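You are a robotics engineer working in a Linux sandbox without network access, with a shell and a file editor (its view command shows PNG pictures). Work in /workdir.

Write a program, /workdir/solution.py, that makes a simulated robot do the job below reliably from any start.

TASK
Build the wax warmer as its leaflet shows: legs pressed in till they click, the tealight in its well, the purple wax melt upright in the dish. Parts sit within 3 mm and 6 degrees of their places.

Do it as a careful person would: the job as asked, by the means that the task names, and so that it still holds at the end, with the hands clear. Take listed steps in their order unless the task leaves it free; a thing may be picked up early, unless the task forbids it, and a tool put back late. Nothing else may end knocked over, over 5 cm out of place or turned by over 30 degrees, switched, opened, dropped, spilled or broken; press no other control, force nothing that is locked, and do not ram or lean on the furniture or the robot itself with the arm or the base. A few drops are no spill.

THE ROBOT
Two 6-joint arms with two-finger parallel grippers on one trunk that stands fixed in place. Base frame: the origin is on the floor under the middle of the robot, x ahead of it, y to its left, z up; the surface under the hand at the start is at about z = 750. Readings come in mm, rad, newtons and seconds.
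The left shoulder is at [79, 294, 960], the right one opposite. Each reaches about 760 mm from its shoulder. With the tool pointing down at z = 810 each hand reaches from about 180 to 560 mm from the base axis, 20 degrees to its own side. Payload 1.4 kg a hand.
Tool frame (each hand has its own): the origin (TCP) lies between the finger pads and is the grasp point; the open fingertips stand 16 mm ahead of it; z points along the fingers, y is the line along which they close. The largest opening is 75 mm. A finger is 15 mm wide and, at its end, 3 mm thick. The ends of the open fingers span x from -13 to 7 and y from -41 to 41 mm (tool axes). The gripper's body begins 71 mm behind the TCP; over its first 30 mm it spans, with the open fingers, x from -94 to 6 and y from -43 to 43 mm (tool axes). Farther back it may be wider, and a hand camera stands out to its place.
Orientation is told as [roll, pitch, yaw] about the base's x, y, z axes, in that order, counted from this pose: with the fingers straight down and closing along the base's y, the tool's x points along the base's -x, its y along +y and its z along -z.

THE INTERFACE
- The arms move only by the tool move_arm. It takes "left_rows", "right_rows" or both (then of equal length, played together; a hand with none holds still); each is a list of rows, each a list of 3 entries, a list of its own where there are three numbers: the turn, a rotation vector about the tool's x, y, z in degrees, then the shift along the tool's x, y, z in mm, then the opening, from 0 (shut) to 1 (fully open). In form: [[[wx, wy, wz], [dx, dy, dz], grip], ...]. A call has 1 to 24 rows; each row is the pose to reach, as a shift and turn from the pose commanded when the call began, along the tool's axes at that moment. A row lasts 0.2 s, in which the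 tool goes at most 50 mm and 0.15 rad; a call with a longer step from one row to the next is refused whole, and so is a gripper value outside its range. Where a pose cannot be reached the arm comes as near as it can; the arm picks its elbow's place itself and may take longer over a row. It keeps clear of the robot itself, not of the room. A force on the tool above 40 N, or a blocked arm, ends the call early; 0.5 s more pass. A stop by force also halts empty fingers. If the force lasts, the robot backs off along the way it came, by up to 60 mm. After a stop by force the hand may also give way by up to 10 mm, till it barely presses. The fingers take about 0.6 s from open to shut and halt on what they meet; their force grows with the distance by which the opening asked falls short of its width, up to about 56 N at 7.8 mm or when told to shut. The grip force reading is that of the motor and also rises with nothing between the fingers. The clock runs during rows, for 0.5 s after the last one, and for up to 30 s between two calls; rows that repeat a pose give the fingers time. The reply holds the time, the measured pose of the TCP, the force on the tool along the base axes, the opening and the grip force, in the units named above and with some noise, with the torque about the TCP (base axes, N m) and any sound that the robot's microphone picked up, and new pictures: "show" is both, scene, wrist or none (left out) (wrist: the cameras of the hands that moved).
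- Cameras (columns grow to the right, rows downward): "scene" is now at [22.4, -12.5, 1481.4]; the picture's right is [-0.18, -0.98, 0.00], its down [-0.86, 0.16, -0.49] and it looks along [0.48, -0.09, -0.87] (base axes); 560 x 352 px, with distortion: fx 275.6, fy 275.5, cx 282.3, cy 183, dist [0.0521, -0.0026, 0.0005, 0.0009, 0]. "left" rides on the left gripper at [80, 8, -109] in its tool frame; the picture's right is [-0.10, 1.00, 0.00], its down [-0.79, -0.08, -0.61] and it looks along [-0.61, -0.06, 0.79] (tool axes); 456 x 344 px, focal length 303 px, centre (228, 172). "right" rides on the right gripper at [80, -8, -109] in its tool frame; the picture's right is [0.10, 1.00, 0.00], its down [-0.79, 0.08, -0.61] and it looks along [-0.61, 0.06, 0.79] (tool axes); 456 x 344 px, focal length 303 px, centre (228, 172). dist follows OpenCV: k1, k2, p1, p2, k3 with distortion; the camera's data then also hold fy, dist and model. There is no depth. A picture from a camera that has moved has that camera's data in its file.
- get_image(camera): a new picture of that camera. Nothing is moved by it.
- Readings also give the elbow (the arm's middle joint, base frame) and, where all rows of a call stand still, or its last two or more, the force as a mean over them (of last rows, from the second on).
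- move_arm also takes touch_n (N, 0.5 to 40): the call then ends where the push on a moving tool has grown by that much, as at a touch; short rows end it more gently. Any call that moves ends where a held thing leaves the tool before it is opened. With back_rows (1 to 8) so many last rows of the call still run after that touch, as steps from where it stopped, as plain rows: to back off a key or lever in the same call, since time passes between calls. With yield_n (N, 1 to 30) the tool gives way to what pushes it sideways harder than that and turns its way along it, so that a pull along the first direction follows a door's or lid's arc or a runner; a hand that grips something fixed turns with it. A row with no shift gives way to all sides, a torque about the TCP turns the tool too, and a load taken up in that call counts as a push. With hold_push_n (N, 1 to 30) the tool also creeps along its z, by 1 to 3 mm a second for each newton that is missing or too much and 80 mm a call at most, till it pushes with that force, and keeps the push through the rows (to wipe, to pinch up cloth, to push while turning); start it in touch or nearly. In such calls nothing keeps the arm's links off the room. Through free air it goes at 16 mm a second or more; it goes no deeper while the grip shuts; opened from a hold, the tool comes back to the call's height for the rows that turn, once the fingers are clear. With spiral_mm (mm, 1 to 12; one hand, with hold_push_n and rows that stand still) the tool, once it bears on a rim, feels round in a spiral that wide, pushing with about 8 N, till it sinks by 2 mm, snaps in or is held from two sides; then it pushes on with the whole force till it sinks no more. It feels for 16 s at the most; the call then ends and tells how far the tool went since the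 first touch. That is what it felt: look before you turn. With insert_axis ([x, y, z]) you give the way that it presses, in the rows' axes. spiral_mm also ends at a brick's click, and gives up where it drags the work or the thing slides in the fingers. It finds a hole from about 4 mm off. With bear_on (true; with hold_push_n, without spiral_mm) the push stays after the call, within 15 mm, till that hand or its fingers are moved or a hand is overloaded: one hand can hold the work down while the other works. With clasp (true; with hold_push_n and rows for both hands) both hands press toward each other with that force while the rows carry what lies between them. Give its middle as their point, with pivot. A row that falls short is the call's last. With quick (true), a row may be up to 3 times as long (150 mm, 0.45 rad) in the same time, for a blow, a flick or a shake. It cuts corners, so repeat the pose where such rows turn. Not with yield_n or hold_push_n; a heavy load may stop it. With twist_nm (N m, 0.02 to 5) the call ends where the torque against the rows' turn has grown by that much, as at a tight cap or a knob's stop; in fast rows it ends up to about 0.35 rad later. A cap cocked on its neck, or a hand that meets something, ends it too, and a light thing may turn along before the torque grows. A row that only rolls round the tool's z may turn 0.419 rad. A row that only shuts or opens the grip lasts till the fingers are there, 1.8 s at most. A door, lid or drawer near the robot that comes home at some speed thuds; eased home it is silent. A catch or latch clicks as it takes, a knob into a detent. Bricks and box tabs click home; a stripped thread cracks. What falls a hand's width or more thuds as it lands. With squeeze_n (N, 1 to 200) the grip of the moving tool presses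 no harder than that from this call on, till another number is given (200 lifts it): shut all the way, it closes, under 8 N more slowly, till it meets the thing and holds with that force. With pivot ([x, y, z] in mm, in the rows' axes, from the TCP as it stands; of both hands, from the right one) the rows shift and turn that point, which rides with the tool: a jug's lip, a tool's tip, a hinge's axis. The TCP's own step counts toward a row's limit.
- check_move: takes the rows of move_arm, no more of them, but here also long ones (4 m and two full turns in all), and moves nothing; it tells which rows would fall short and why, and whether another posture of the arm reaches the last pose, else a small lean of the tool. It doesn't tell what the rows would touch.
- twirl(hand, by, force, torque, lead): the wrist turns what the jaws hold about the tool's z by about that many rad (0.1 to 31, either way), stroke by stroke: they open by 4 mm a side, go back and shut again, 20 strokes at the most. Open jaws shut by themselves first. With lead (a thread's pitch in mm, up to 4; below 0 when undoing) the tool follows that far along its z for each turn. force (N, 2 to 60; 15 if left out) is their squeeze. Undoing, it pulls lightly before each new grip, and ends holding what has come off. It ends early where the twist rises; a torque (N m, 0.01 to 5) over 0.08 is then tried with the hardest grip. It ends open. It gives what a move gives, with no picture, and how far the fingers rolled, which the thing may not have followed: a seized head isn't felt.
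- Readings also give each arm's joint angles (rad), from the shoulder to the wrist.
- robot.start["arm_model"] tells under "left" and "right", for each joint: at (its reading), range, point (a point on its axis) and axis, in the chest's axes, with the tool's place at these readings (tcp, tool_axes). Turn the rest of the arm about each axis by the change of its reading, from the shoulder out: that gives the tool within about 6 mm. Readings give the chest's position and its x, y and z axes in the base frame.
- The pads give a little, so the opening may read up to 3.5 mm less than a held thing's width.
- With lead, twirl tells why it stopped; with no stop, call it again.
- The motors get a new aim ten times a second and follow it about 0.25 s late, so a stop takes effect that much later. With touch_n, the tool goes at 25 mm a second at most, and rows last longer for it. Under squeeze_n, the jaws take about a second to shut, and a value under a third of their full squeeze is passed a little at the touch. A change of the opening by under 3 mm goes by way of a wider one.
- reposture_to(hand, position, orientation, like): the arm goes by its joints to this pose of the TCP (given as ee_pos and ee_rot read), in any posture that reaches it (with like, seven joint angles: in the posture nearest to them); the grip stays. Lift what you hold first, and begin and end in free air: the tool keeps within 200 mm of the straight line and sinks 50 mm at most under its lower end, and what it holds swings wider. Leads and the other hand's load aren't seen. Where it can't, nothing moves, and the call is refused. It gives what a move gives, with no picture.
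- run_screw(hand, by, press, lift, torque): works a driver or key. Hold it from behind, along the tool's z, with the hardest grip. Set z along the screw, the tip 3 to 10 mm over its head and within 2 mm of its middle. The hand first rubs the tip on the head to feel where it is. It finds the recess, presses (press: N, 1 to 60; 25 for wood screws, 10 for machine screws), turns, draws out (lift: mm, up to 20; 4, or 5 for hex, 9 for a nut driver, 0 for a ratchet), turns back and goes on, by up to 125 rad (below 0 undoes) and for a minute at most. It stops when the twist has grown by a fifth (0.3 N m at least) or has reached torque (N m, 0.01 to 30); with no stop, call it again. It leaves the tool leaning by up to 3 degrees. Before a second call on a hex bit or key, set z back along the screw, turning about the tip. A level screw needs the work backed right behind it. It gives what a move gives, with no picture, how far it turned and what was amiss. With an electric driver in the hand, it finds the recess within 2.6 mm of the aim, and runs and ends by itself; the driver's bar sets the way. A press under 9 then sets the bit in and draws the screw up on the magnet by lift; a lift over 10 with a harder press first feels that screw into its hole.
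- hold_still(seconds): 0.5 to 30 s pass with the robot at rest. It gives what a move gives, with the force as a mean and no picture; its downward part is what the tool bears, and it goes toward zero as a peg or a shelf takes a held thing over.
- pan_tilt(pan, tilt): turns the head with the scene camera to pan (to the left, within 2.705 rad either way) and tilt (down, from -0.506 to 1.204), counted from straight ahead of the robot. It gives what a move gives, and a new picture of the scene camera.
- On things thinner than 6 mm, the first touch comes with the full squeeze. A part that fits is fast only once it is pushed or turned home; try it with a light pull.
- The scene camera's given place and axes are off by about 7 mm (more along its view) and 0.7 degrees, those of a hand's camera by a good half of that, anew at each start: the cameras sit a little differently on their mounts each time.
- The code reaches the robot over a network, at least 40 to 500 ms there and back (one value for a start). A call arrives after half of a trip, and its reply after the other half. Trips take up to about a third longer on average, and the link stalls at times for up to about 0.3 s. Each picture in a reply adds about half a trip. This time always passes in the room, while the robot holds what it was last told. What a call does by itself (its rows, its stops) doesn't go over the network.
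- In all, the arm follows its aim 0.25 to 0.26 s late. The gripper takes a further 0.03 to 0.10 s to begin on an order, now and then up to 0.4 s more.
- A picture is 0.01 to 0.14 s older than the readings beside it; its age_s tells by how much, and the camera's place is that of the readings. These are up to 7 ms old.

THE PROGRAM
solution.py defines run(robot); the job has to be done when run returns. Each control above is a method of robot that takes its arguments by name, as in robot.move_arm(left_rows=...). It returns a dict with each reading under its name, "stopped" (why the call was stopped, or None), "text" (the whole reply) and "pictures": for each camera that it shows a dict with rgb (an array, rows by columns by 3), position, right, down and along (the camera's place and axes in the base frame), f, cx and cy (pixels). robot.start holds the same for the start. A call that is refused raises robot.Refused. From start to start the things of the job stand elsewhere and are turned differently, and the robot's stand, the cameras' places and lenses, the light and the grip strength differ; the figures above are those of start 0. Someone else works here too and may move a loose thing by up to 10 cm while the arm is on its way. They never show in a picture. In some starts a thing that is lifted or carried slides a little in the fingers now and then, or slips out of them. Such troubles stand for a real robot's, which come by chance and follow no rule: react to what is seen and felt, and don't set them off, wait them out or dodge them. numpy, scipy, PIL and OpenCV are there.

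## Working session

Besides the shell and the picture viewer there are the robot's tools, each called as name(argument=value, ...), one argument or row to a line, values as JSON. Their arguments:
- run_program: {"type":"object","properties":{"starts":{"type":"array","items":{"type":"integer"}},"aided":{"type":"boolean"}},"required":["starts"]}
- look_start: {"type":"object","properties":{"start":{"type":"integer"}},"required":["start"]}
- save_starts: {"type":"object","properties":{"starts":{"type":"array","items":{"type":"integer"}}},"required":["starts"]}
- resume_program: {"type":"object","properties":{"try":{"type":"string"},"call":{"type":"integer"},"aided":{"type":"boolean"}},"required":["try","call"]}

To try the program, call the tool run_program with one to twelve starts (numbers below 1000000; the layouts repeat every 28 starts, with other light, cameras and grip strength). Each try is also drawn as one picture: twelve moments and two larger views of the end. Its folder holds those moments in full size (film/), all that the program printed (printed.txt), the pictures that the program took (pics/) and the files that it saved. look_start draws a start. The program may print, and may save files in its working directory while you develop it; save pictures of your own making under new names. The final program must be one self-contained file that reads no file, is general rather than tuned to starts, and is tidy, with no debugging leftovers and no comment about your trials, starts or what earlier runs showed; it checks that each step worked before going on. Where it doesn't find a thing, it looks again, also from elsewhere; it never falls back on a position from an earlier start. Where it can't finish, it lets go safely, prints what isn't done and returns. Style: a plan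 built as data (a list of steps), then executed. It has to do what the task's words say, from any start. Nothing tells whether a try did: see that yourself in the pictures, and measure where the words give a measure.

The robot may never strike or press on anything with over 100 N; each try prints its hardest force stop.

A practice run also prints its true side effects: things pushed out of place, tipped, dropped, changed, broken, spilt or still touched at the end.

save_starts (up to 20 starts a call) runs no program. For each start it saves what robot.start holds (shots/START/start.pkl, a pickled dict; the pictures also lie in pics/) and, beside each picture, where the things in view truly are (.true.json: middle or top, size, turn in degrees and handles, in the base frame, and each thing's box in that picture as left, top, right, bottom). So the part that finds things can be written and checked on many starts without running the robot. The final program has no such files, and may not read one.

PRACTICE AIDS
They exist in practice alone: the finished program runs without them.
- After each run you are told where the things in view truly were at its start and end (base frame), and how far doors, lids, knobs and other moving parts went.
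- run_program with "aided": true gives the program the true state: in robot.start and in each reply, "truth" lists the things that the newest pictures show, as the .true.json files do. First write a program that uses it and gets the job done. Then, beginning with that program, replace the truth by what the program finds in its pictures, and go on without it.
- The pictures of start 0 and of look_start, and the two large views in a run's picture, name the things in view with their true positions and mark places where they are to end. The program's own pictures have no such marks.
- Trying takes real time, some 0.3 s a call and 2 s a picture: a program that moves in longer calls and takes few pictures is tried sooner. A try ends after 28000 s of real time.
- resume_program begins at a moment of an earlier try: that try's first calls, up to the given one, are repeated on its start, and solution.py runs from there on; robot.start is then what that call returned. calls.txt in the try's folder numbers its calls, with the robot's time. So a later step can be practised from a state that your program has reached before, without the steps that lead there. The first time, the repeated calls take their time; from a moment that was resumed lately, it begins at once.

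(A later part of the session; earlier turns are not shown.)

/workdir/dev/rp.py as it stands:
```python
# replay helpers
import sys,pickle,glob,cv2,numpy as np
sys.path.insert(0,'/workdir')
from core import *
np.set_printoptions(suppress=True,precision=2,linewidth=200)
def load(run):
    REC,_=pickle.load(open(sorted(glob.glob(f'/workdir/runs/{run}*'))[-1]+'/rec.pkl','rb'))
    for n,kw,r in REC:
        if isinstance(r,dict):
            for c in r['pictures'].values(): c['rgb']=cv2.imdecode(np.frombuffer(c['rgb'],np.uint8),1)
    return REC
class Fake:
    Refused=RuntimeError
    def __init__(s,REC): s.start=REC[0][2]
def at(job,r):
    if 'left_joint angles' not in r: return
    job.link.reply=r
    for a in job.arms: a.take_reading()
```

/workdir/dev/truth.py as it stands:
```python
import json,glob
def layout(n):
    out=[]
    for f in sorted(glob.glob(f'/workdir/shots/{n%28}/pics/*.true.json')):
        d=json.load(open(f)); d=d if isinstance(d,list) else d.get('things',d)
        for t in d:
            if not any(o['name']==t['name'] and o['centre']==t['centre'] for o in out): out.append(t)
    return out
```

```bash
cd /workdir && sed -n 271,520p src/h_job.py
```

```text
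                best = min(best, (cost, (room.arm, hands)), key=lambda plan: plan[0])
            if best[1]:
                return best[1]
        part.lost = True
        raise Mishap(f'no hand can get at the {part.shape.name}')

    def shove(self, part):
        (arm, hands), planned = self.shove_plan(part), part.middle()
        arm.set_opening(0)
        self.travel(arm, above(arm, hands[0], 85))
        for gap in (35, 15, 0):
            self.look([arm], [part])
            shift = (part.middle() - planned) * [1, 1, 0]
            if np.linalg.norm(shift) > 15:
                raise self.astray(part)
            arm.feel(arm.line(shifted(hands[0], shift + gap * UP)), 10.0)
        self.disturb(part)
        part.put(None, shifted(part.pose(), (hands[-1] - hands[1])[:3, 3]), np.zeros(6), lost=True)
        arm.feel([arm.reach(shifted(hand, shift)) for hand in hands[1:]], 3.0)
        self.rise(arm, 70)

    # placing a part

    def place(self, step, arm):
        if not self.entered(step):
            self.carry(step, arm)
        if step.support is None:
            arm.feel(arm.line(self.hand_pose(step, 2)), 8.0)
            step.part.lost = True
            return self.release(arm, None)
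        watched = self.watch(step, arm)
        warmer = [self.base, self.ring] if self.ring in self.mounted else [self.base]
        landmarks = [self.block] if step.support is self.block else warmer

        def check():
            sunk = step.part.shape is not LEG and self.offset(step)[2] < step.depth / 2
            self.check_hold(arm, landmarks, watched, sunk)

        def centre(gap, stride):
            """Bring the part to a height over its seat, until it is in line with it or has caught on an edge."""
            if abs(self.offset(step)[2] - gap - 7) > 4:
                arm.feel(arm.line(self.hand_pose(step, gap + 7)), stride)
            for _ in range(3):
                arm.settle(self.hand_pose(step, gap), step.part.relative()[:3, 3])
                check()
                offset = self.offset(step)
                if np.linalg.norm(offset[:2]) < 0.8 or (gap < 1 and offset[2] > 4):
                    return

        check()
        for attempt in range(5):
            if attempt and step.part.shape.keyed:
                step.part.loosen([0, 0, 0.2, 0, 0, 0])
            if not self.entered(step):
                centre(step.depth + 3, 12.0)
            if not step.push:
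                centre(0.7, 5.0)
            elif self.sink(step, arm) and step.clicks:
                self.mounted.append(step.part)
                return self.release(arm, step.support)
            else:
                check()
            deep_enough = (max(step.depth / 2, 3) if step.push else 4) + 0.6 * attempt
            if not step.clicks and self.offset(step)[2] < deep_enough:
                return self.release(arm, step.support)
        raise Mishap(f'the {step.part.shape.name} does not go into its place')

    def lift(self, arm):
        """Lift the held part clear of what it stands on or in, further if it slides in the fingers."""
        clear = arm.held.middle()[2] + 22
        for _ in range(3):
            if arm.held.middle()[2] < clear and self.room(arm).clearance(arm.joints(), arm.width) < 20:
                arm.fly(arm.line(raised(arm.pose(), 32)), 12.0)
                self.check_hold(arm)

    def carry(self, step, arm):
        """Take the part low over the table, so that it cannot fall far, and up only next to a high seat."""
        self.lift(arm)
        costs, hands = self.carry_costs(step, arm)
        if costs.min() == np.inf:
            raise Mishap(f'cannot bring the {step.part.shape.name} to its place as it is held')
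        hand, offset = hands[costs.argmin()], self.offset(step)
        aside = BASE.radius + step.part.shape.radius + 35
        if offset[2] < -30 and np.linalg.norm(offset[:2]) > aside:
            near = shifted(hand, aside * unit(offset * [1, 1, 0]))
            stages = [above(arm, near, height) for height in (offset[2] + 20, step.depth + 40)]
            if all(q is not None and self.room(arm).clearance(q, arm.width) > 20 for q in stages):
                for q in stages:
                    self.travel(arm, q)
        self.travel(arm, above(arm, hand, step.depth + 40))
        self.check_hold(arm)
        arm.feel(arm.line(self.hand_pose(step, step.depth + 20)), 12.0)

    def hand_pose(self, step, gap):
        """The pose of the hand that holds the part squarely over its seat."""
        seat = self.seat_pose(step)
        spin = yaw_of(invert(seat) @ step.part.pose())
        if step.part.shape.keyed and step.support:
            spin -= wrap(spin, 120 * DEG)
        return raised(seat @ frame(rz(spin)) @ invert(step.part.relative()), gap)

    def watch(self, step, arm):
        """Bring the free hand's camera to where it sees the seat from the side."""
        watcher, seat, height = self.other(arm), self.seat_pose(step), step.part.shape.height
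        target = apply(seat, 12 * UP)
        turn = wrap(heading_of(arm.pose()) - watcher.sign * 75 * DEG - watcher.heading_to(target))
        must_see = apply(seat, [(0, 0, z) for z in (height if height < 30 else 14, 28, 40)])
        return self.face(watcher, target, turn, -20, 245, must_see)

    def sink(self, step, arm):
        """Lower the part straight into its seat, push it, and ease off. Tells whether it clicked."""
        level, foot = raised(arm.pose(), -self.offset(step)[2]), step.part.relative()[:3, 3]
        short = lambda: max(self.offset(step)[2], 0)
        if not self.entered(step):
            arm.follow(arm.line(raised(level, step.depth - 5 if step.clicks else -1)), 3.0)
        arm.press(raised(level, max(short() - 3, -1)), foot, step.push)
        for force in PRESSES if step.clicks else ():
            if self.link.clicked or (force > 9 and short() > step.depth - 2):
                break
            arm.press(raised(level, max(short() - 2, 0)), foot, force)
        arm.press(raised(level, short() - 1), foot, 0)
        return self.link.clicked

    def release(self, arm, support):
        part, arm.held = arm.held, None
        part.attach(support)
        arm.set_opening(min(part.shape.grip.width + (5 if support is self.dish else 14), FULL_OPENING))
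        top = part.middle()[2] + part.shape.height / 2
        arm.fly(arm.line(raised(arm.pose(), 14)), 6.0)
        self.rise(arm, max(top + 40 - arm.pose()[2, 3], 15))

    def verify(self, step, arm):
        """Look at the part now that it is let go."""
        part = step.part
        if part in self.mounted:
            return part.put(step.support, step.seat, [0.01, 0.01, 0, 0.3, 0.3, 0.3])
        part.loosen([0.03, 0.03, 0.03, 1.0, 1.0, 1.0])
        if step.support in (self.ring, self.dish):
            step.support.loosen([0, 0, 0, 0.8, 0.8, 0])
        if self.look([arm, self.other(arm)], [part])[1]:
            part.lost = True
            raise Mishap(f'cannot see the {part.shape.name} where it was put')

    def accept(self, step):
        """The part sits in its place; there it lies flat."""
        T = invert(step.support.pose()) @ step.part.pose()
        flat = frame(rz(yaw_of(T)), (*T[:2, 3], step.seat[2, 3]))
        step.part.put(step.support, flat, [0.003, 0.003, 0.01, 0.5, 0.5, 0.3])
        self.mounted.append(step.part)

    # the whole

    def homes(self, step):
        """The supports and seats that the part of a step may be found in."""
        if step.clicks:
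            return [(self.block, slot) for slot in self.vacant(self.block, SLOTS, step.part)] + [(self.base, step.seat)]
        return [(self.rest, seat_at(0, 0, 14))] * (step.part is self.ring) + [(step.support, step.seat)]

    def mount(self, step):
        if self.in_doubt or not any(arm.held for arm in self.arms):
            self.survey([self.base])
            self.inspect(self.base)
        step = self.complete(step)
        part = step.part
        for _ in range(8):
            if part in self.mounted:
                return
            if not part.known:
                self.find(part, self.homes(step))
            if not isinstance(part.parent, Arm):
                tries = sum(old is part for old, _, _ in self.tried)
                if not step.clicks and self.seated(step, min(2.0 + 0.25 * tries, 3.0)):
                    return self.accept(step)
                self.park()
                self.inspect(part)
            arm, hold, move = self.next_move(step)
            if arm is None:
                self.shove(part)
                continue
            if hold is not None:
                self.pick(part, arm, hold)
            self.place(move, arm)
            if part.known:
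                self.verify(move, arm)
        raise Mishap(f'the {part.shape.name} does not sit in its place')

    def prepare(self):
        self.survey([self.base, self.block])
        self.calibrate()
        self.wall_gap = next(self.views()).wall_behind(self.leaflet.pose()[:3, 3])
        self.survey(self.untouched)

    def back_off(self):
        """Take the hands straight up from whatever they were at; a leg that sticks in the base stays there."""
        for arm in self.arms:
            part = arm.held
            if part and not arm.holds():
                part.attach(None)
                part.lost, arm.held = True, None
            elif part and part.shape is LEG and self.base.distance(apply(part.pose(), 2 * UP)) < 0:
                self.release(arm, self.base)
            if arm.grip == 0 and not arm.held:
                arm.set_opening(min(arm.width + 14, FULL_OPENING))
            if self.room(arm).clearance(arm.joints(), arm.width) < 25 or arm.pose()[2, 3] < TABLE + 150:
                self.rise(arm, 70)

    def persist(self, action, *arguments):
        """Try something until it works; the last mishap is passed on."""
        for attempt in range(ATTEMPTS):
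            try:
                if attempt:
                    self.back_off()
                return action(*arguments)
            except SETBACKS as mishap:
                if attempt == ATTEMPTS - 1:
                    raise
                print(f'{mishap}; trying again')

    def withdraw(self):
        """Put down whatever is held, and take the hands away."""
        for arm in self.arms:
            if arm.held:
                self.place(self.put_down(arm), arm)
        self.park()

    def build(self):
        steps = self.plan()
        try:
            for arm in self.arms:
                Picture(self.link.robot.start['pictures'][arm.side], arm.camera, []).fit(arm)
            self.persist(self.prepare)
            for step in steps:
                self.link.clicked = False
                self.persist(self.mount, step)
        except SETBACKS as mishap:
            print(f'giving up: {mishap}')
            print('not done: ' + '; '.join(step.name for step in steps[len(self.mounted):]))
        try:
            self.back_off()
            self.persist(self.withdraw)
        except SETBACKS as mishap:
            print(f'the hands are not clear: {mishap}')


def run(robot):
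    Job(robot).build()
```

```bash
cd /workdir && cat src/e_vision.py
```

```text
# ---------------------------------------------------------------- seeing

Outline = namedtuple('Outline', 'pixels normals tints sure curves motion')
RAY_STEPS = np.r_[np.arange(2.5, 30, 2.5), np.arange(30, 330, 4.0)]
DENIED = -2.0                      # the merit of a fit that a picture plainly speaks against


def camera_pose(data):
    U, _, V = np.linalg.svd(np.array([data['right'], data['down'], data['along']], float).T)
    return frame(U @ V, data['position'])


def sample(image, pixels):
    flat = (pixels.reshape(len(pixels), -1, 2) - 0.5).astype(np.float32)
    values = cv2.remap(image, flat, None, cv2.INTER_CUBIC, borderMode=cv2.BORDER_REPLICATE)
    return values.reshape(pixels.shape[:-1] + image.shape[2:])


def response(change, level, tints):
    """How well colour changes across edges agree with the expected ones, whatever the light."""
    change = 140 * change / (level + 25)
    signed = (change * tints[:, None]).sum(-1)
    return np.where(tints.any(1)[:, None], signed, np.linalg.norm(change, axis=-1) / 1.7)


def hidden(eye, points, solids, owner=None):
    """Which points have something between them and the eye."""
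    rays = points[:, None] + RAY_STEPS[:, None] * unit(eye - points)[:, None]
    rays = np.where(RAY_STEPS[:, None] < np.linalg.norm(eye - points, axis=1)[:, None, None] - 35, rays, 1e4)
    blocked = (deck(rays) < 0).any(1)
    for solid in solids:
        if isinstance(solid, Arm):
            blocked |= (solid.distance(rays) < 1.5).any(1)
        elif solid.distance(rays[::4, ::4]).min() < 40:
            blocked |= (solid.distance(rays) < (-0.3 if solid is owner else 0.3)).any(1)
    return blocked


class Picture:
    """One picture, and the fitting of shapes to it."""

    def __init__(self, data, camera, solids):
        self.camera, self.belief, self.solids = camera, camera.belief, solids
        self.focal, self.centre = data['f'], np.array([data['cx'], data['cy']], float)
        rgb = np.ascontiguousarray(data['rgb'])
        if 'dist' in data:
            K = np.array([[data['f'], 0, data['cx']], [0, data.get('fy', data['f']), data['cy']], [0, 0, 1]])
            square = np.array([[data['f'], 0, data['cx']], [0, data['f'], data['cy']], [0, 0, 1]])
            rgb = cv2.undistort(rgb, K, np.array(data['dist'], float), None, square)
        self.image = rgb.astype(np.float32)
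        self.blurred = cv2.GaussianBlur(self.image, (0, 0), 1.3)
        self.size = np.array(rgb.shape[1::-1])
        self.random = np.random.default_rng(0)
        self.table_colour = None

    def project(self, points):
        """Pixels of points in the room, and whether they lie in the picture."""
        X = apply(invert(self.camera.pose()), points)
        pixels = self.focal * X[..., :2] / np.maximum(X[..., 2:], 1) + self.centre
        return pixels, (X[..., 2] > 40) & ((pixels > 4) & (pixels < self.size - 4)).all(-1)

    # outlines

    def outline(self, body, edges=None, spin=0.0, solids=None):
        """The visible edge points of a body, and how a twist of the body would move them."""
        T, camera = body.pose() @ frame(rz(spin)), self.camera.pose()
        eye = apply(invert(T), camera[:3, 3])
        edges = edges or body.edges(eye)
        traces = [edge.trace(eye, self.focal / np.linalg.norm(eye)) for edge in edges]
        curves = np.repeat(np.arange(len(edges)), [len(trace[0]) for trace in traces])
        points, tangents, inward = (np.vstack(part) for part in zip(*traces))
        points = apply(T, points)
        pixels, keep = self.project(points)
        keep &= points[:, 2] > TABLE + 2.5
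        if keep.any() and not isinstance(body, Arm):
            keep[keep] = ~hidden(camera[:3, 3], points[keep], self.solids if solids is None else solids, body)
        points, pixels, curves = points[keep], pixels[keep], curves[keep]
        depth = (points - camera[:3, 3]) @ camera[:3, 2]
        slopes = (self.focal * camera[:3, :2].T - (pixels - self.centre)[:, :, None] * camera[:3, 2])
        slopes /= depth[:, None, None]
        along, inside = (np.einsum('nij,nj->ni', slopes, v[keep] @ T[:3, :3].T) for v in (tangents, inward))
        normals = unit(along[:, ::-1] * [1, -1])
        normals *= np.sign((normals * inside).sum(1, keepdims=True))
        motion = np.concatenate([np.cross(points[:, None], slopes), slopes], 2)
        tints, sure = np.array([edge.tint for edge in edges], float), np.array([not edge.faint for edge in edges])
        return Outline(pixels, normals, tints[curves], sure[curves], curves, motion)

    def agreement(self, outline, shifts):
        """For each of some ways to shift the edge points, how much of the outline the picture shows there."""
        at, across = outline.pixels[:, None] + shifts, 2 * outline.normals[:, None]
        inside, outside = sample(self.blurred, at + across), sample(self.blurred, at - across)
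        strength = np.maximum(response(inside - outside, (inside + outside) / 2, outline.tints), 0)
        return np.average(strength / (strength + 14), 0, 0.3 + outline.sure)

    def best_shift(self, outline, spread):
        """Search the poses that the belief allows for the one which the picture shows."""
        values, vectors = np.linalg.eigh(spread)
        moves = outline.motion @ (vectors * np.sqrt(np.maximum(values, 0)))
        sway, best, scale = np.sqrt(np.square(moves).sum((1, 2)).mean()), np.zeros(6), 1.5
        while sway * scale > 2:
            trials = best + scale * self.random.standard_normal((int(np.clip(5 * (sway * scale) ** 2, 200, 4000)), 6))
            trials[0] = best
            score = self.agreement(outline, (moves @ trials.T).transpose(0, 2, 1))
            best, scale = trials[(score - 0.002 * np.square(trials).sum(1)).argmax()], scale / 3.5
        return moves @ best

    def find_edges(self, outline, pixels, reach):
        """Distance from each point to the edge nearest along its normal, and whether there is one."""
        steps = np.arange(-reach - 1.5, reach + 1.6, 0.5)
        normals = outline.normals[:, None]
        at = pixels[:, None] + steps[:, None] * normals
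        profile = sum(sample(self.image, at + side * normals[..., ::-1] * [1, -1]) for side in (-0.8, 0, 0.8)) / 3
        slope = response(profile[:, 4:] - profile[:, :-4], profile.mean(1, keepdims=True), outline.tints)
        steps = steps[3:-3]
        before, here, after = slope[:, :-2], slope[:, 1:-1], slope[:, 2:]
        peaks = np.where((here >= after) & (here > before), here * np.exp(-0.5 * (steps / reach) ** 2), 0)
        best = np.arange(len(peaks)), peaks.argmax(1)
        bend = np.minimum(before[best] - 2 * here[best] + after[best], -1e-6)
        return steps[best[1]] + np.clip(0.25 * (before[best] - after[best]) / bend, -0.25, 0.25), peaks[best] > 6

    def fit(self, body, search=True):
        """Correct the belief by a body's outline, if that fits.

        Returns how much speaks for it: less than 0 if it does not fit, 0 if too little of it is in view.
        """
        belief, prior = self.belief, self.belief.mean.copy()
        rounds = [(4, 1.0 * search), (2.5, 0), (2, 0)]        # reach in pixels, share of the doubt that is searched
        while rounds:
            (reach, doubt), outline = rounds.pop(0), self.outline(body)
            if len(outline.pixels) < 9:
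                belief.mean = prior
                return 0.0
            J = body.jacobian() - self.camera.jacobian()
            spread = J @ belief.cov @ J.T
            shift = self.best_shift(outline, doubt * spread)
            if doubt == 1 and abs(shift).max() > 15:
                rounds.insert(0, (4, 0.04))
            offsets, found = self.find_edges(outline, outline.pixels + shift, reach)
            H = np.einsum('ni,nij->nj', outline.normals, outline.motion)
            measured = offsets + (shift * outline.normals).sum(1) + H @ J @ (belief.mean - prior)
            same = outline.curves[:, None] == np.unique(outline.curves)
            trust = found * np.minimum(1, 16 / (same @ same.sum(0))) / 0.45 ** 2
            misses = offsets
            for scale in (reach / 2, reach / 3, reach / 4):
                weights = trust / (1 + (misses / scale) ** 2) ** 2
                shared = weights[:, None] * same          # each curve may be off as a whole by a part of a pixel
                W = np.diag(weights) - shared / (shared.sum(0) + 1 / 0.35 ** 2) @ shared.T
                gain = np.linalg.solve(np.eye(6) + H.T @ W @ H @ spread, H.T @ W)
                pull = gain @ measured
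                misses = measured - H @ spread @ pull
            belief.mean = prior + belief.cov @ J.T @ pull
        close = abs(misses) < np.maximum(1.1, 0.8 * np.linalg.norm(outline.motion[:, 0, 3:], axis=1))
        telling = outline.sure.sum() >= 9
        merit = (outline.sure | ~telling) / np.sqrt(same @ same.sum(0)) @ ((found & close) - 0.55)
        if merit <= 0 or pull @ spread @ pull > max(30, 5 * merit):
            belief.mean = prior
            return np.clip(merit, DENIED, -0.5) * telling
        cov = belief.cov - belief.cov @ J.T @ gain @ H @ J @ belief.cov
        belief.cov = (cov + cov.T) / 2
        return merit

    def fit_spin(self, body):
        """Turn a thing with three holes until they lie where the picture has them."""
        holes, spins = [edge for edge in body.shape.edges if edge.keyed], np.arange(-60, 60, 2) * DEG
        scores = np.zeros(len(spins))
        for i, spin in enumerate(spins):
            outline = self.outline(body, holes, spin, [s for s in self.solids if isinstance(s, Arm)])
            if len(outline.pixels) >= 16:
                scores[i] = self.agreement(outline, np.zeros((1, 1, 2)))[0]
        best = scores.argmax()
        rival = scores[abs(wrap(spins - spins[best], 120 * DEG)) > 14 * DEG].max()
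        if scores[best] > 0.3 and scores[best] > 1.4 * rival:
            body.turn(frame(rz(spins[best])))
            self.belief.reset(slice(body.at.start + 2, body.at.start + 3), [3 * DEG])
            self.fit(body)

    def track(self, body, search=True):
        fits = self.fit(body, search) > 0
        if fits and not body.spin_known():
            self.fit_spin(body)
        return fits

    # searching the table

    def colours(self, points):
        """log(R/G), log(B/G) and log(G) at points in the room; not a number where they are out of view."""
        pixels, inside = self.project(points)
        r, g, b = np.moveaxis(np.log(np.maximum(sample(self.image, pixels), 0) + 6), -1, 0)
        return np.where(inside[..., None], np.stack([r - g, b - g, g], -1), np.nan)

    def wall_behind(self, leaflet):
        """How far behind the leaflet's middle the wall stands: a dark line runs along it, just above its foot."""
        gaps = np.arange(104, 220, 2.0)
        grid = leaflet + np.stack(np.meshgrid(gaps, np.arange(240, 700, 5), [0], indexing='ij'), -1)[:, :, 0]
        return gaps[np.median(np.nan_to_num(self.colours(grid)[..., 2], nan=9.0), 1).argmin()] - 11

    def covered(self, bodies, points):
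        """Which points lie behind some of the given bodies."""
        cover = np.zeros(self.image.shape[:2], np.float32)
        for body in bodies:
            across, up = np.linspace(-1, 1, 61) * (body.shape.radius + 3), np.linspace(0, body.shape.height, 12)
            grid = np.stack(np.meshgrid(across, across, up), -1)
            corners = self.project(apply(body.pose(), grid[body.shape.distance(grid) < 4]))[0]
            cv2.fillConvexPoly(cover, cv2.convexHull(np.int32(np.clip(corners, -2000, 2000))), 1.0)
        return sample(cover, self.project(points)[0]) > 0.3

    def search(self, mark, area, alike=(), alone=True):
        """The few places in an area where a coloured patch fits best, each with how well, from 0 to 1.

        Known things of `alike` colour are left out; a patch that is `alone` has bare table round it.
        """
        cell = 3.0
        x, y = np.meshgrid(np.arange(100, 850, cell), np.arange(-800, 650, cell), indexing='ij')
        points = np.stack([x, y, np.full(x.shape, TABLE + mark.height)], -1)
        colours = self.colours(points)
        if self.table_colour is None:
            middle = colours[(abs(x - 450) < 190) & (abs(y + 30) < 300) & (colours[..., 2] > 4.4)]
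            self.table_colour = np.median(middle, 0) if len(middle) > 500 else np.array([0.06, -0.2, 5.1])
        colours = np.nan_to_num(colours - self.table_colour, nan=9.0)

        def share(name):
            low, high = np.array(COLOURS[name]).T
            inside = np.minimum(colours - low, high - colours) / [0.04, 0.05, 0.2]
            return np.clip(inside.min(-1) + 0.5, 0, 1).astype(np.float32)

        table = share('table')
        own = share(mark.colour) if mark.colour else (1 - table) * (colours[..., 2] < 9)
        covered = self.covered(alike, points)
        outside = ((points < area[0]) | (points > area[1]))[..., :2].any(-1)
        own[covered | (outside & bool(mark.colour))] = 0
        table[covered] = 0.5
        scores = []
        grid = np.stack(np.meshgrid(*[np.arange(-85, 86) * cell] * 2, [0], indexing='ij'), -1)[:, :, 0]
        for heading in mark.headings:
            u, v, _ = np.moveaxis(grid @ rz(heading), -1, 0)
            patch = mark.patch(u, v)
            gap = cv2.distanceTransform(np.uint8(~patch), cv2.DIST_L2, 5) * cell
            around = (gap > 8) & (gap < 22) & (u < mark.back)
            window = np.ix_(*[abs(grid[..., i]).max(1 - i) <= abs(grid[gap < 22, i]).max() for i in (0, 1)])

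            def mean(values, kernel):
                return cv2.filter2D(values, -1, np.float32(kernel[window] / kernel.sum()))

            bare = np.minimum(mean(table, around) / 0.35, 1) if alone else 1
            scores.append(mean(own, patch) * (1 - mean(own, around)) * bare)
        scores, places = np.array(scores) * ~outside, []
        for _ in range(3):
            heading, *at = np.unravel_index(scores.argmax(), scores.shape)
            place = np.r_[points[tuple(at)][:2], TABLE]
            places.append((scores.max(), frame(rz(mark.headings[heading]), place)))
            scores[:, np.hypot(x - place[0], y - place[1]) < 50] = 0
        return places


def weigh(pictures, body, guesses):
    """Keep that guess about a body which the pictures bear out best, and return how much speaks for it.

    `guesses` changes the belief for one guess after the other, and yields a head start for each.
    """
    before, best = body.save(), (-np.inf, 0.0, None)
    for favour in guesses:
        merit = sum(picture.fit(body) for picture in pictures)
        if merit + favour > best[0]:
            best = (merit + favour, merit, body.save())
        body.restore(before)
    if best[1] > 0:
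        body.restore(best[2])
    return best[1]


def shifts(body):
    """Guesses that a body is where it is believed, has shifted a little, or is a leg that lies end for end."""
    yield 1.0
    if isinstance(body.parent, Arm):
        swing = 0.1 if body.shape.grip.offset else 0.015
        for slide in np.arange(0, 0.4 * body.shape.height, 7):
            body.nudge(-slide * UP)
            body.loosen([0.015, 0.12, swing, 1.2, 0.2, 4], body.parent.grip_axes())
            yield -0.5
    else:
        turns = body.shape.keyed or body.shape is BLOCK or tilt_of(body.pose()) > 0.5
        sigma = [0.1, 0.1, 0, 4, 4, 4] if body.parent else [0, 0, 0.2 * turns, 10, 10, 0]
        body.loosen(sigma, frame(position=body.middle()))
        yield 0.0
        if body.shape is LEG and not body.parent:
            body.turn(frame(ry(np.pi), LEG.height * UP))
            body.loosen([0.01, 0.01, 0, 0.5, 0.5, 3])
            yield -0.5
```

```bash
cd /workdir && cat dev/tail.py; cat dev/plans.py; cat ed.py; ls dev shots | head -80; ls runs | tail -30
```

```text
# ======== development hooks (not part of the final program)
import pickle, time, traceback, zlib
DBG = []; REC = []; DRAW = {}
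def say(*a): DBG.append(' '.join(str(x) for x in a))
np.set_printoptions(suppress=True, precision=1, linewidth=200)
class Spy:
    def __init__(s, robot): s.r = robot; s.start = robot.start; s.Refused = robot.Refused; REC.append(('start', None, robot.start))
    def __getattr__(s, name):
        def f(**kw):
            try: r = getattr(s.r, name)(**kw)
            except s.r.Refused as e:
                REC.append((name, kw, str(e))); say('REFUSED', name, e); raise
            REC.append((name, kw, r))
            extra = [x for x in r['text'].split('\n') if x and not x.startswith(('left_', 'right_', 'chest', 'head', 'time', 'left joints', 'right joints', 'picture', 'truth', 'stops so far', 'stopped in'))]
            if name == 'move_arm':
                side = 'left' if 'left_rows' in kw else 'right'
                say(f'  #{len(REC)-1} {side[0]} n{len(kw[side+"_rows"])} p', np.array(r[side+'_ee_pos']), 'F', np.round(r[side+'_force']).astype(int), 'w', r[side+'_gripper_width'], r['stopped'] or '', extra or '')
            elif extra and extra != ['taken']: say('  #', len(REC)-1, name, extra)
            return r
        return f
JOB = [None]; STEP = [None]; FOCUS = []; INR = [0]
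def hook(cls, name, before=None, after=None):
    old = getattr(cls, name)
    def new(self, *a, **k):
        c = before(self, *a, **k) if before else None
        r = old(self, *a, **k)
        if after: after(self, r, c, *a, **k)
        return r
    setattr(cls, name, new)
def nm(b): return b.side if isinstance(b, Arm) else b.shape.name
class Note:
    def __init__(s, p): s.n, s.name, s.log, s.marks = p.n, p.name, p.log, p.marks
    def __str__(s): return f'  pic #{s.n} {s.name} ' + ' '.join(s.log)
def _pic(self, r, c, *a, **k):
    self.n = len(REC)-1; self.name = a[1].parent.side[0] if a[1].parent else 's'; self.log = []; self.marks = []
    DBG.append(Note(self))
hook(Picture, '__init__', after=_pic)
def _snd(self, r, c, *a, **k):
    lag = self.command-self.reading
    if abs(lag).max() > 0.025: DBG[-1] = str(DBG[-1]) + ' lag ' + str(np.round(1000*lag).astype(int))
hook(Arm, 'send', after=_snd)
def _fit0(self, body, *a, **k):
    return invert(self.camera.pose()) @ body.pose()
def _fit(self, r, c, body, *a, **k):
    if not r or INR[0]: return
    o = self.outline(body)
    if len(o.pixels) < 5: return
    off, found = self.find_edges(o, o.pixels, 2)
    good = found & (abs(off) < 1.1); sure = o.sure; d = np.linalg.norm((invert(self.camera.pose()) @ body.pose() - c)[:3, 3])
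    if not FOCUS or body in FOCUS: self.log.append(f'{nm(body)[:5]}{"" if r > 0 else "!"}({len(off)} {100*good[sure].mean() if sure.any() else 0:.0f} d{d:.1f})')
    self.marks.append((o.pixels, good, r > 0))
hook(Picture, 'fit', _fit0, _fit)
_weigh = weigh
def weigh(pictures, body, guesses):
    cs = [_fit0(p, body) for p in pictures]; INR[0] = 1; lost = body.lost
    r = _weigh(pictures, body, guesses); INR[0] = 0
    for p, c in zip(pictures, cs): _fit(p, r or -1, c, body)
    if lost: say(f'  WEIGH {nm(body)} merit {r:.1f} middle', body.middle(), 'tilt %.0f' % (tilt_of(body.pose())/DEG), 'dir %.0f' % (np.arctan2(body.pose()[1, 2], body.pose()[0, 2])/DEG), 'on', body.parent and nm(body.parent), f'cpu {time.process_time():.0f}')
    return r
hook(Picture, 'search', after=lambda self, r, c, mark, *a, **k: self.log.append(f'[{mark.colour} {r[0][0]:.2f} {r[1][0]:.2f}]'))
for _n in ('survey', 'calibrate', 'pick', 'place', 'release', 'find', 'back_off'):
    hook(Job, _n, lambda self, *a, _n=_n, **k: say(_n, f'cpu {time.process_time():.0f}'))
hook(Job, 'identify', lambda self, part, spot, homes: say('identify at', spot[:3, 3], round(yaw_of(spot)/DEG)))
def _look(self, r, c, arms, focus=()):
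    FOCUS.clear(); st = STEP[0]
    for th in focus:
        if st and th is st.part and (isinstance(th.parent, Arm) or th.parent is st.support):
            o = invert(self.seat_pose(st)) @ th.pose()
            say('  =', 'off', self.offset(st), 'tilt %.1f' % (tilt_of(o)/DEG), *(('yaw %.1f' % wrap(yaw_of(o)/DEG, 120),) if th is self.ring else ()), *(('in hand', th.relative()[:3, 3], '%.1f' % (np.arctan2(th.relative()[0, 2], -th.relative()[2, 2])/DEG)) if isinstance(th.parent, Arm) else ()))
hook(Job, 'look', lambda self, arms, focus=(): FOCUS.__setitem__(slice(None), focus), after=_look)
def _nm(self, g, c, step):
    if g[0] is None: say('GRASP none'); return
    if g[1] is None: say('GRASP held', g[2].name, self.seat_pose(g[2])[:3, 3]); return
    H = step.part.pose() @ g[1]
    say('GRASP', g[2].name, g[0].side, 'pitch', round(np.arctan2(g[1][2, 0], -g[1][2, 2])/DEG * -1), 'h %.0f' % g[1][2, 3], 'head', round(heading_of(H)/DEG), 'q', np.round(g[0].inverse(H), 1), 'to', self.seat_pose(g[2])[:3, 3], f'cpu {time.process_time():.0f}')
hook(Job, 'next_move', after=_nm)
hook(Job, 'shove_plan', after=lambda self, r, c, part: say('GRASP shove', r[0].side, r[1][0][:3, 3], r[1][3][:3, 3], 'tilt %.0f head %.0f' % (180-tilt_of(r[1][0])/DEG, heading_of(r[1][0])/DEG), f'cpu {time.process_time():.0f}'))
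hook(Job, 'place', lambda self, step, arm: STEP.__setitem__(0, step))
hook(Job, '__init__', lambda self, *a: JOB.__setitem__(0, self))
_mi = Mishap.__init__
def _m(self, *a): say('MISHAP', *a); _mi(self, *a)
Mishap.__init__ = _m
INJECT = []
def _tip(job, part, tilts):
    """Put a part on the table at the given tilts, one after the other, and forget where it is."""
    holds, pitches = hold_poses(part.shape.grip)
    for tilt, middle in tilts:
        for attempt in range(4):
            try:
                if attempt: job.back_off()
                job.survey([job.base])
                homes = [(job.block, s) for s in job.vacant(job.block, SLOTS, part)] if part.shape is LEG else []
                if not part.known: job.find(part, homes)
                if isinstance(part.parent, Arm):
                    arm = part.parent; job.place(job.put_down(arm), arm); part.lost = True; job.find(part, homes)
                job.park(); job.inspect(part)
                spots = []
                for s in [st for sts in job.stops(part) for st in sts if st.support is None][:4]: spots.append(s.seat[:2, 3])
                moves = [Step('tip', part, None, part.shape.lying(h*DEG, tilt, [*sp, TABLE + middle]), 4, 0) for sp in spots[:3] for h in range(0, 360 if tilt else 1, 30)]
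                picks = job.grasp_costs(part, part.pose(), holds, np.ones(len(holds), bool)); possible = np.isfinite(picks).any((0, 2, 3))
                totals = np.array([picks + job.grasp_costs(part, job.seat_pose(m), holds, possible).min(2)[:, :, None] for m in moves]).reshape(-1, 2, *holds.shape[:2])
                if not np.isfinite(totals).any(): say('INJECT impossible', nm(part), tilt); return
                m, side, kind, spin = np.unravel_index(totals.argmin(), totals.shape)
                say('INJECT', nm(part), tilt, 'pitch', pitches[kind], side)
                job.pick(part, job.arms[side], holds[kind, spin]); job.place(moves[m], job.arms[side]); part.lost = True
                break
            except Mishap: pass
def _inject(self, r, c):
    while INJECT:
        name, tilts = INJECT.pop(0)
        part = self.legs[1] if name == 'leg' else getattr(self, name)
        _tip(self, part, tilts)
        if INJECT:
            try: self.find(part, [])
            except Mishap: pass
    say('INJECTED')
hook(Job, 'prepare', after=_inject)
SHIFT = {}
def _shift(self, step, arm):
    d = SHIFT.pop(len(self.mounted), None)
    if d is not None:
        say('INJECT base shift', d); self.base.local = frame(position=d) @ self.base.local
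hook(Job, 'place', _shift)
_run = run
def finish():
    job = JOB[0]
    if job:
        for th in job.things(): say('END', nm(th), th.pose()[:3, 3], round(yaw_of(th.pose())/DEG), 'tilt %.1f' % (tilt_of(th.pose())/DEG))
    open('dbg.txt', 'w').write('\n'.join(str(x) for x in DBG) + '\n')
FORCE = []
_next = Job.next_move
def _forced(self, step):
    if step.part.shape.name in FORCE and tilt_of(step.part.pose()) > 1 and step.part.parent is None:
        FORCE.remove(step.part.shape.name); return None, None, step
    return _next(self, step)
Job.next_move = _forced
FLIP = []
def _flip(self, r, c, part, homes):
    if FLIP and part.shape is LEG and part.parent is None and FLIP.pop():
        say('INJECT flip'); part.turn(frame(ry(np.pi), LEG.height * UP))
hook(Job, 'find', after=_flip)
DUMP = []
_place = Job.place
def _dump(self, step, arm):
    if DUMP and step.part.shape.name == DUMP[0]:
        DUMP.pop(0); old = self.vacant; self.vacant = lambda support, holes, leg: []
        stop = self.put_down(arm); self.vacant = old
        say('INJECT dump', stop.seat[:3, 3], 'tilt %.0f' % (tilt_of(stop.seat)/DEG)); STEP[0] = stop
        return _place(self, stop, arm)
    return _place(self, step, arm)
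Job.place = _dump
DROP = {}
_rng = np.random.default_rng(); _due = {}; _seen = set()
def _plan_drop(self, r, c, arm, part):
    _due.clear()
    if id(part) not in _seen and _rng.random() < DROP.get(part.shape.name, 0): _due[arm.side] = int(_rng.integers(4, 30))
    _seen.add(id(part))
hook(Job, 'take_hold', after=_plan_drop)
hook(Job, 'watch', lambda self, *a: _due.clear())
_call = Link.call
def _dropping(self, control, **kw):
    for arm in getattr(self, 'arms', []):
        rows = kw.get(f'{arm.side}_rows')
        if rows and arm.held and arm.side in _due:
            k = _due[arm.side]; _due[arm.side] -= len(rows)
            if k < len(rows):
                del _due[arm.side]; rows = [list(r) for r in rows[:k + 1]]
                rows += [[*rows[-1][:2], min((arm.width + 7) / 75, 1)]] * 3 * (len(rows) < 21); rows[k] = [*rows[k][:2], min((arm.width + 7) / 75, 1)]
                reply = _call(self, control, **{f'{arm.side}_rows': rows[:24]})
                reply = dict(_call(self, control, **{f'{arm.side}_rows': [[[0, 0, 0], [0, 0, 0], 0]] * 2}))
                say('INJECT drop', nm(arm.held), arm.held.middle())
                arm.held.lost = arm.width < 3; reply['stopped'] = 'stopped by an injected drop'
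                return reply
    return _call(self, control, **kw)
Link.call = _dropping
RESUME = None
def _resume(robot):
    import copy
    start = dict(robot.start); start['pictures'] = {s: robot.get_image(camera=s)['pictures'][s] for s in ('left', 'right')}
    spy = Spy(robot); spy.start = start; REC[0] = ('start', None, start)
    job = Job(spy); count, name, last = RESUME; steps = job.plan()
    part = job.legs[0] if name == 'leg' else getattr(job, name)
    for b in [s.part for s in steps[:count]] + [part]:
        if b in job.untouched: job.untouched.remove(b)
    for arm in job.arms: Picture(start['pictures'][arm.side], arm.camera, []).fit(arm)
    job.persist(job.prepare); job.inspect(job.base)
    for s in steps[:count]:
        s = job.complete(s); s.part.put(s.support, s.seat, [0.01, 0.01, 0, .5, .5, .3]); job.mounted.append(s.part)
    if name == 'leg': part = min(job.legs, key=lambda l: np.linalg.norm(l.middle()[:2] - last[3:]))
    part.put(None, frame(position=last[:3]), np.zeros(6)); part.lost = True
    job.plan = lambda: steps[count:count + 1]; job.prepare = lambda: None
    job.build()
def run(robot):
    try: _resume(robot) if RESUME else _run(Spy(robot))
    except Exception:
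        say(traceback.format_exc()); print(traceback.format_exc()[-90:])
    finish()
    for name, kw, r in REC:
        if isinstance(r, dict):
            for c in r['pictures'].values():
                if not isinstance(c['rgb'], bytes): c['rgb'] = cv2.imencode('.png', np.ascontiguousarray(c['rgb']))[1].tobytes()
    pickle.dump((REC, [(n.n, n.name, n.marks) for n in DBG if isinstance(n, Note)]), open('rec.pkl', 'wb'))
# offline: the grasp chosen for each step in each layout, from true poses
import sys,time; sys.path.insert(0,'/workdir/dev')
from rp import *
import truth
START=pickle.load(open('/workdir/shots/0/start.pkl','rb'))
class F:
    Refused=RuntimeError; start=START
def setup(n, shift=(0,0)):
    job=Job(F); tr={t['name']:t for t in truth.layout(n)}
    for a in job.arms: a.reading=a.command=a.park.copy(); a.berth=0
    names={'wax warmer leaflet':(job.leaflet,90),'warmer base':(job.base,0),'leg block':(job.block,90),'dish ring':(job.ring,0),'warmer dish':(job.dish,0),'beeswax tealight':(job.tealight,0),'wax melt':(job.melt,0)}
    for k,(b,dy) in names.items():
        t=tr.get(k)
        if t is None: return None
        b.put(None,frame(rz((t['yaw']+dy)*DEG),(t['centre'][0]+shift[0],t['centre'][1]+shift[1],t['foot_top_z'][0])),np.zeros(6))
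    pb=tr.get('pin block') or tr.get('wick pin')
    job.wall_gap=max(pb['centre'][0]+411-tr['wax warmer leaflet']['centre'][0],93) if pb else 100
    return job
def go(n,shift=(0,0)):
    job=setup(n,shift)
    if not job: print(n,'incomplete'); return
    out=[]
    for step in job.plan():
        step=job.complete(step); job.disturb(step.part)
        try:
            arm,hold,move=job.next_move(step); H=step.part.pose()@hold; q=arm.inverse(H)
            out.append(f"{'' if move is step else 'VIA '}{arm.side[0]}{-round(np.arctan2(hold[2,0],-hold[2,2])/DEG)} e{q[2]:.1f} g{min(job.room(arm).grip_gaps(q,opening_for(step.part.shape,step.part.pose()),step.part)[0],99):.0f}")
        except Mishap as m: out.append('FAIL')
        step.part.put(step.support,step.seat,np.zeros(6)); job.mounted.append(step.part)
    print(n,shift,' | '.join(out),flush=True)
if __name__=='__main__':
    for n in map(int,sys.argv[1:]): go(n)
def sub(f,a,b):
    import glob
    f=glob.glob(f'/workdir/src/{f}_*.py')[0] if len(f)==1 else '/workdir/'+f
    s=open(f).read(); assert s.count(a)==1,(f,a,s.count(a)); open(f,'w').write(s.replace(a,b))
def span(f,a,b,new):
    """replace from the start of a up to the start of b"""
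    import glob
    f=glob.glob(f'/workdir/src/{f}_*.py')[0] if len(f)==1 else '/workdir/'+f
    s=open(f).read(); assert s.count(a)==1,(f,a,s.count(a)); i=s.index(a); j=s.index(b,i+len(a)) if b else len(s)
    open(f,'w').write(s[:i]+new+s[j:])
dev:
ana.py
arm_overlay.py
colours.py
drops.py
e1.py
e2.py
e3.py
e4.py
e5.py
e6.py
extremes.py
f1.py
f2.py
f3.py
f4.py
f5.py
f6.py
final.py
first.sh
first_fit.py
fit0.py
flips.py
g1.py
g2.py
g3.py
grasph.py
heights.py
k0.py
kin.py
lib0.py
lib1.py
mc.py
mcdraw.py
plans.py
r1.py
replay.py
rp.py
slips.py
survey1.py
t1.py
tail.py
tr.py
truth.py
x1.py
x1a.py

shots:
0
1
10
100
101
11
112
113
114
115
116
117
118
119
12
120
121
122
123
124
125
126
127
128
129
13
14
140
141
142
143
144
043_start210
043_start211
044_start204
044_start208
044_start226
044_start228
044_start231
044_start233
044_start235
044_start237
044_start238
044_start239
044_start240
044_start241
045_start225
045_start230
045_start231
045_start234
045_start236
045_start238
046_start252
046_start253
046_start255
046_start257
046_start259
046_start261
046_start263
046_start265
046_start267
046_start269
```

```bash
cd /workdir && cat dev/drops.py dev/truth.py dev/rp.py dev/tr.py dbg.sh; ls runs/046_start261; grep -l "slipped out\|held thing left" runs/0[34]*/dbg.txt | wc -l; ls -d runs/0[34]* | wc -l
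```

```text
import sys,glob,pickle,re,numpy as np
for d in sorted(sum([glob.glob(f'/workdir/runs/{p}*') for p in sys.argv[1:]],[])):
    try: txt=open(d+'/dbg.txt').read()
    except: continue
    if 'held thing left' not in txt: continue
    R,_=pickle.load(open(d+'/rec.pkl','rb'))
    for i,(n,kw,r) in enumerate(R):
        if isinstance(r,dict) and n=='move_arm' and 'held thing left' in (r['stopped'] or ''):
            side='left' if 'left_rows' in kw else 'right'
            g=max(j for j in range(i) if R[j][0]=='move_arm' and 'squeeze_n' in R[j][1])
            moves=[j for j in range(g+1,i+1) if R[j][0]=='move_arm' and side+'_rows' in R[j][1]]
            p0=np.array(R[g][2][side+'_ee_pos']); p=np.array(r[side+'_ee_pos'])
            th=[t for t in R[g][2].get('truth',[]) if any(k in t['name'] for k in ('tealight','warmer leg','dish ring','warmer dish','melt'))]
            if not th: continue
            t=min(th,key=lambda t:np.linalg.norm(np.array(t['centre'])-p0))
            prev=[x for x in R[i-1][2].get('truth',[])]
            end=[x for x in r.get('truth',[]) if x['name']==t['name']]
            e=max(end,key=lambda x:x.get('tilt',0)) if end else {}
            print(d[14:], i, t['name'][-5:], 'move',len(moves), re.search(r'row (\d+)',r['stopped'])[1]+'/'+str(len(kw[side+'_rows'])), 'dt %.1f'%(r['time_s']-R[g][2]['time_s']), 'up %.0f'%(p[2]-p0[2]), 'far %.0f'%np.linalg.norm((p-p0)[:2]), '-> tilt',e.get('tilt'), 'z', e and e['centre'][2], 'off %.0f'%np.linalg.norm(np.array(e['centre'][:2])-p[:2]) if e else '')
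import json,glob
def layout(n):
    out=[]
    for f in sorted(glob.glob(f'/workdir/shots/{n%28}/pics/*.true.json')):
        d=json.load(open(f)); d=d if isinstance(d,list) else d.get('things',d)
        for t in d:
            if not any(o['name']==t['name'] and o['centre']==t['centre'] for o in out): out.append(t)
    return out
# replay helpers
import sys,pickle,glob,cv2,numpy as np
sys.path.insert(0,'/workdir')
from core import *
np.set_printoptions(suppress=True,precision=2,linewidth=200)
def load(run):
    REC,_=pickle.load(open(sorted(glob.glob(f'/workdir/runs/{run}*'))[-1]+'/rec.pkl','rb'))
    for n,kw,r in REC:
        if isinstance(r,dict):
            for c in r['pictures'].values(): c['rgb']=cv2.imdecode(np.frombuffer(c['rgb'],np.uint8),1)
    return REC
class Fake:
    Refused=RuntimeError
    def __init__(s,REC): s.start=REC[0][2]
def at(job,r):
    if 'left_joint angles' not in r: return
    job.link.reply=r
    for a in job.arms: a.take_reading()
# tr.py RUN name from to : true poses of a thing at the pictures
import sys; sys.path.insert(0,'/workdir/dev')
import pickle,glob
REC,_=pickle.load(open(sorted(glob.glob(f'/workdir/runs/{sys.argv[1]}*'))[-1]+'/rec.pkl','rb'))
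last=None
for i,(n,kw,r) in enumerate(REC):
    if int(sys.argv[3])<=i<=int(sys.argv[4]) and isinstance(r,dict):
        o=[(t['name'],t['centre'],t.get('yaw'),t.get('tilt')) for t in r.get('truth',[]) if any(k in t['name'] for k in sys.argv[2].split(','))]
        if o and o!=last: print(i,o); last=o
#!/bin/bash
# dbg.sh run [from-pattern] : compact log
f=$(ls -d /workdir/runs/$1* | tail -1)/dbg.txt
grep -v "^  File\|^    [a-z~^_]*[ =(]\|^    *[~^]\|\['taken'\]" $f | sed -n "/${2:-.}/,\$p" | sed 's/  */ /g' | cut -c1-${3:-170}
calls.txt
dbg.txt
film.png
printed.txt
rec.pkl
solution.py
24
89
```

```bash
cd /workdir && for r in runs/0[234]*; do if [ -f $r/dbg.txt ]; then n=$(grep -c "WEIGH leg" $r/dbg.txt); if [ $n -gt 0 ]; then echo "$r inj=$(grep -c 'INJECT ' $r/dbg.txt) $(grep 'WEIGH leg' $r/dbg.txt | awk '{ if ($4>3.5) print}' | head -3 | sed 's/  WEIGH leg merit//; s/cpu.*//' | tr '\n' '|') shoves=$(grep -c 'GRASP shove' $r/dbg.txt)"; fi; fi; done
```

```text
runs/022_start11 inj=0  10.4 middle [656.3  -6.5 809.9] tilt 0 dir -16 on leg block | 10.0 middle [656.3  -6.7 809.8] tilt 0 dir -40 on leg block | 10.4 middle [656.4  -6.6 809.8] tilt 0 dir -13 on leg block | shoves=0
runs/022_start12 inj=0  10.6 middle [671.8  -8.1 810. ] tilt 0 dir -26 on leg block | 10.6 middle [671.9  -8.  809.9] tilt 0 dir -8 on leg block | 10.5 middle [671.6  -8.1 810.2] tilt 0 dir -47 on leg block | shoves=0
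runs/022_start7 inj=0  10.6 middle [514.9 147.7 810.5] tilt 0 dir -159 on leg block | shoves=0
runs/027_start0 inj=8  8.2 middle [278.4 292.2 755.8] tilt 90 dir 1 on None | shoves=0
runs/027_start9 inj=7  shoves=0
runs/028_start9 inj=7  4.5 middle [572.1 -98.7 759.4] tilt 90 dir -94 on None | shoves=0
runs/033_start29 inj=0  9.4 middle [437.4  62.5 755.8] tilt 90 dir -79 on None | 6.7 middle [495.2   6.  755.8] tilt 90 dir -67 on None | shoves=0
runs/034_start29 inj=0  11.3 middle [360.2 248.8 756.5] tilt 90 dir 44 on None | 11.6 middle [366.1 -89.  756.7] tilt 90 dir -90 on None | 9.3 middle [ 371.3 -135.   757.1] tilt 89 dir -91 on None | shoves=0
runs/035_start2 inj=3  7.8 middle [ 279.8 -210.4  756. ] tilt 90 dir 30 on None | 9.4 middle [ 325.8 -203.4  755.8] tilt 90 dir 57 on None | 11.8 middle [ 358.1 -159.6  755.8] tilt 90 dir 64 on None | shoves=4
runs/036_start72 inj=0  11.1 middle [538.2 139.2 810.6] tilt 0 dir 21 on leg block | shoves=0
runs/040_start124 inj=0  12.4 middle [680.2 117.4 765.9] tilt 105 dir 85 on None | 10.6 middle [615.9 131.3 756. ] tilt 89 dir 87 on None | 10.1 middle [615.3 154.7 757.1] tilt 88 dir 82 on None | shoves=2
runs/044_start231 inj=0  4.8 middle [552.9 262.2 755.6] tilt 90 dir 155 on None | shoves=0
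runs/045_start225 inj=2  12.7 middle [316.5 211.  756.1] tilt 90 dir -0 on None | shoves=0
runs/045_start231 inj=2  11.6 middle [360.3  27.4 756.6] tilt 90 dir -121 on None | shoves=0
runs/045_start234 inj=2  12.7 middle [478.6  60.6 756.1] tilt 89 dir 91 on None | shoves=0
runs/045_start236 inj=2  11.4 middle [ 410.4 -194.2  756. ] tilt 90 dir 90 on None | shoves=0
runs/045_start238 inj=2  8.6 middle [372.4 -43.  755.9] tilt 90 dir -150 on None | shoves=0
runs/046_start255 inj=2  10.7 middle [394.5 -76.1 765.7] tilt 104 dir -179 on None | shoves=0
runs/046_start261 inj=1  7.5 middle [ 536.4 -276.   756.7] tilt 86 dir -167 on None | 4.3 middle [ 537.3 -274.9  755.7] tilt 90 dir 12 on None | 6.2 middle [ 538.1 -274.2  755.7] tilt 90 dir 12 on None | shoves=6
runs/046_start263 inj=3  4.4 middle [ 605.9 -204.9  765.9] tilt 111 dir -37 on None | 3.9 middle [ 607.5 -203.3  765.9] tilt 112 dir -38 on None | 4.2 middle [ 674.9 -126.2  755.6] tilt 90 dir 6 on None | shoves=4
runs/046_start269 inj=2  3.9 middle [ 547.5 -107.5  777.4] tilt 82 dir -123 on None | 8.8 middle [ 539.6 -110.3  781.4] tilt 84 dir -118 on None | 6.4 middle [ 554.1 -110.6  773.9] tilt 88 dir -95 on None | shoves=2
```

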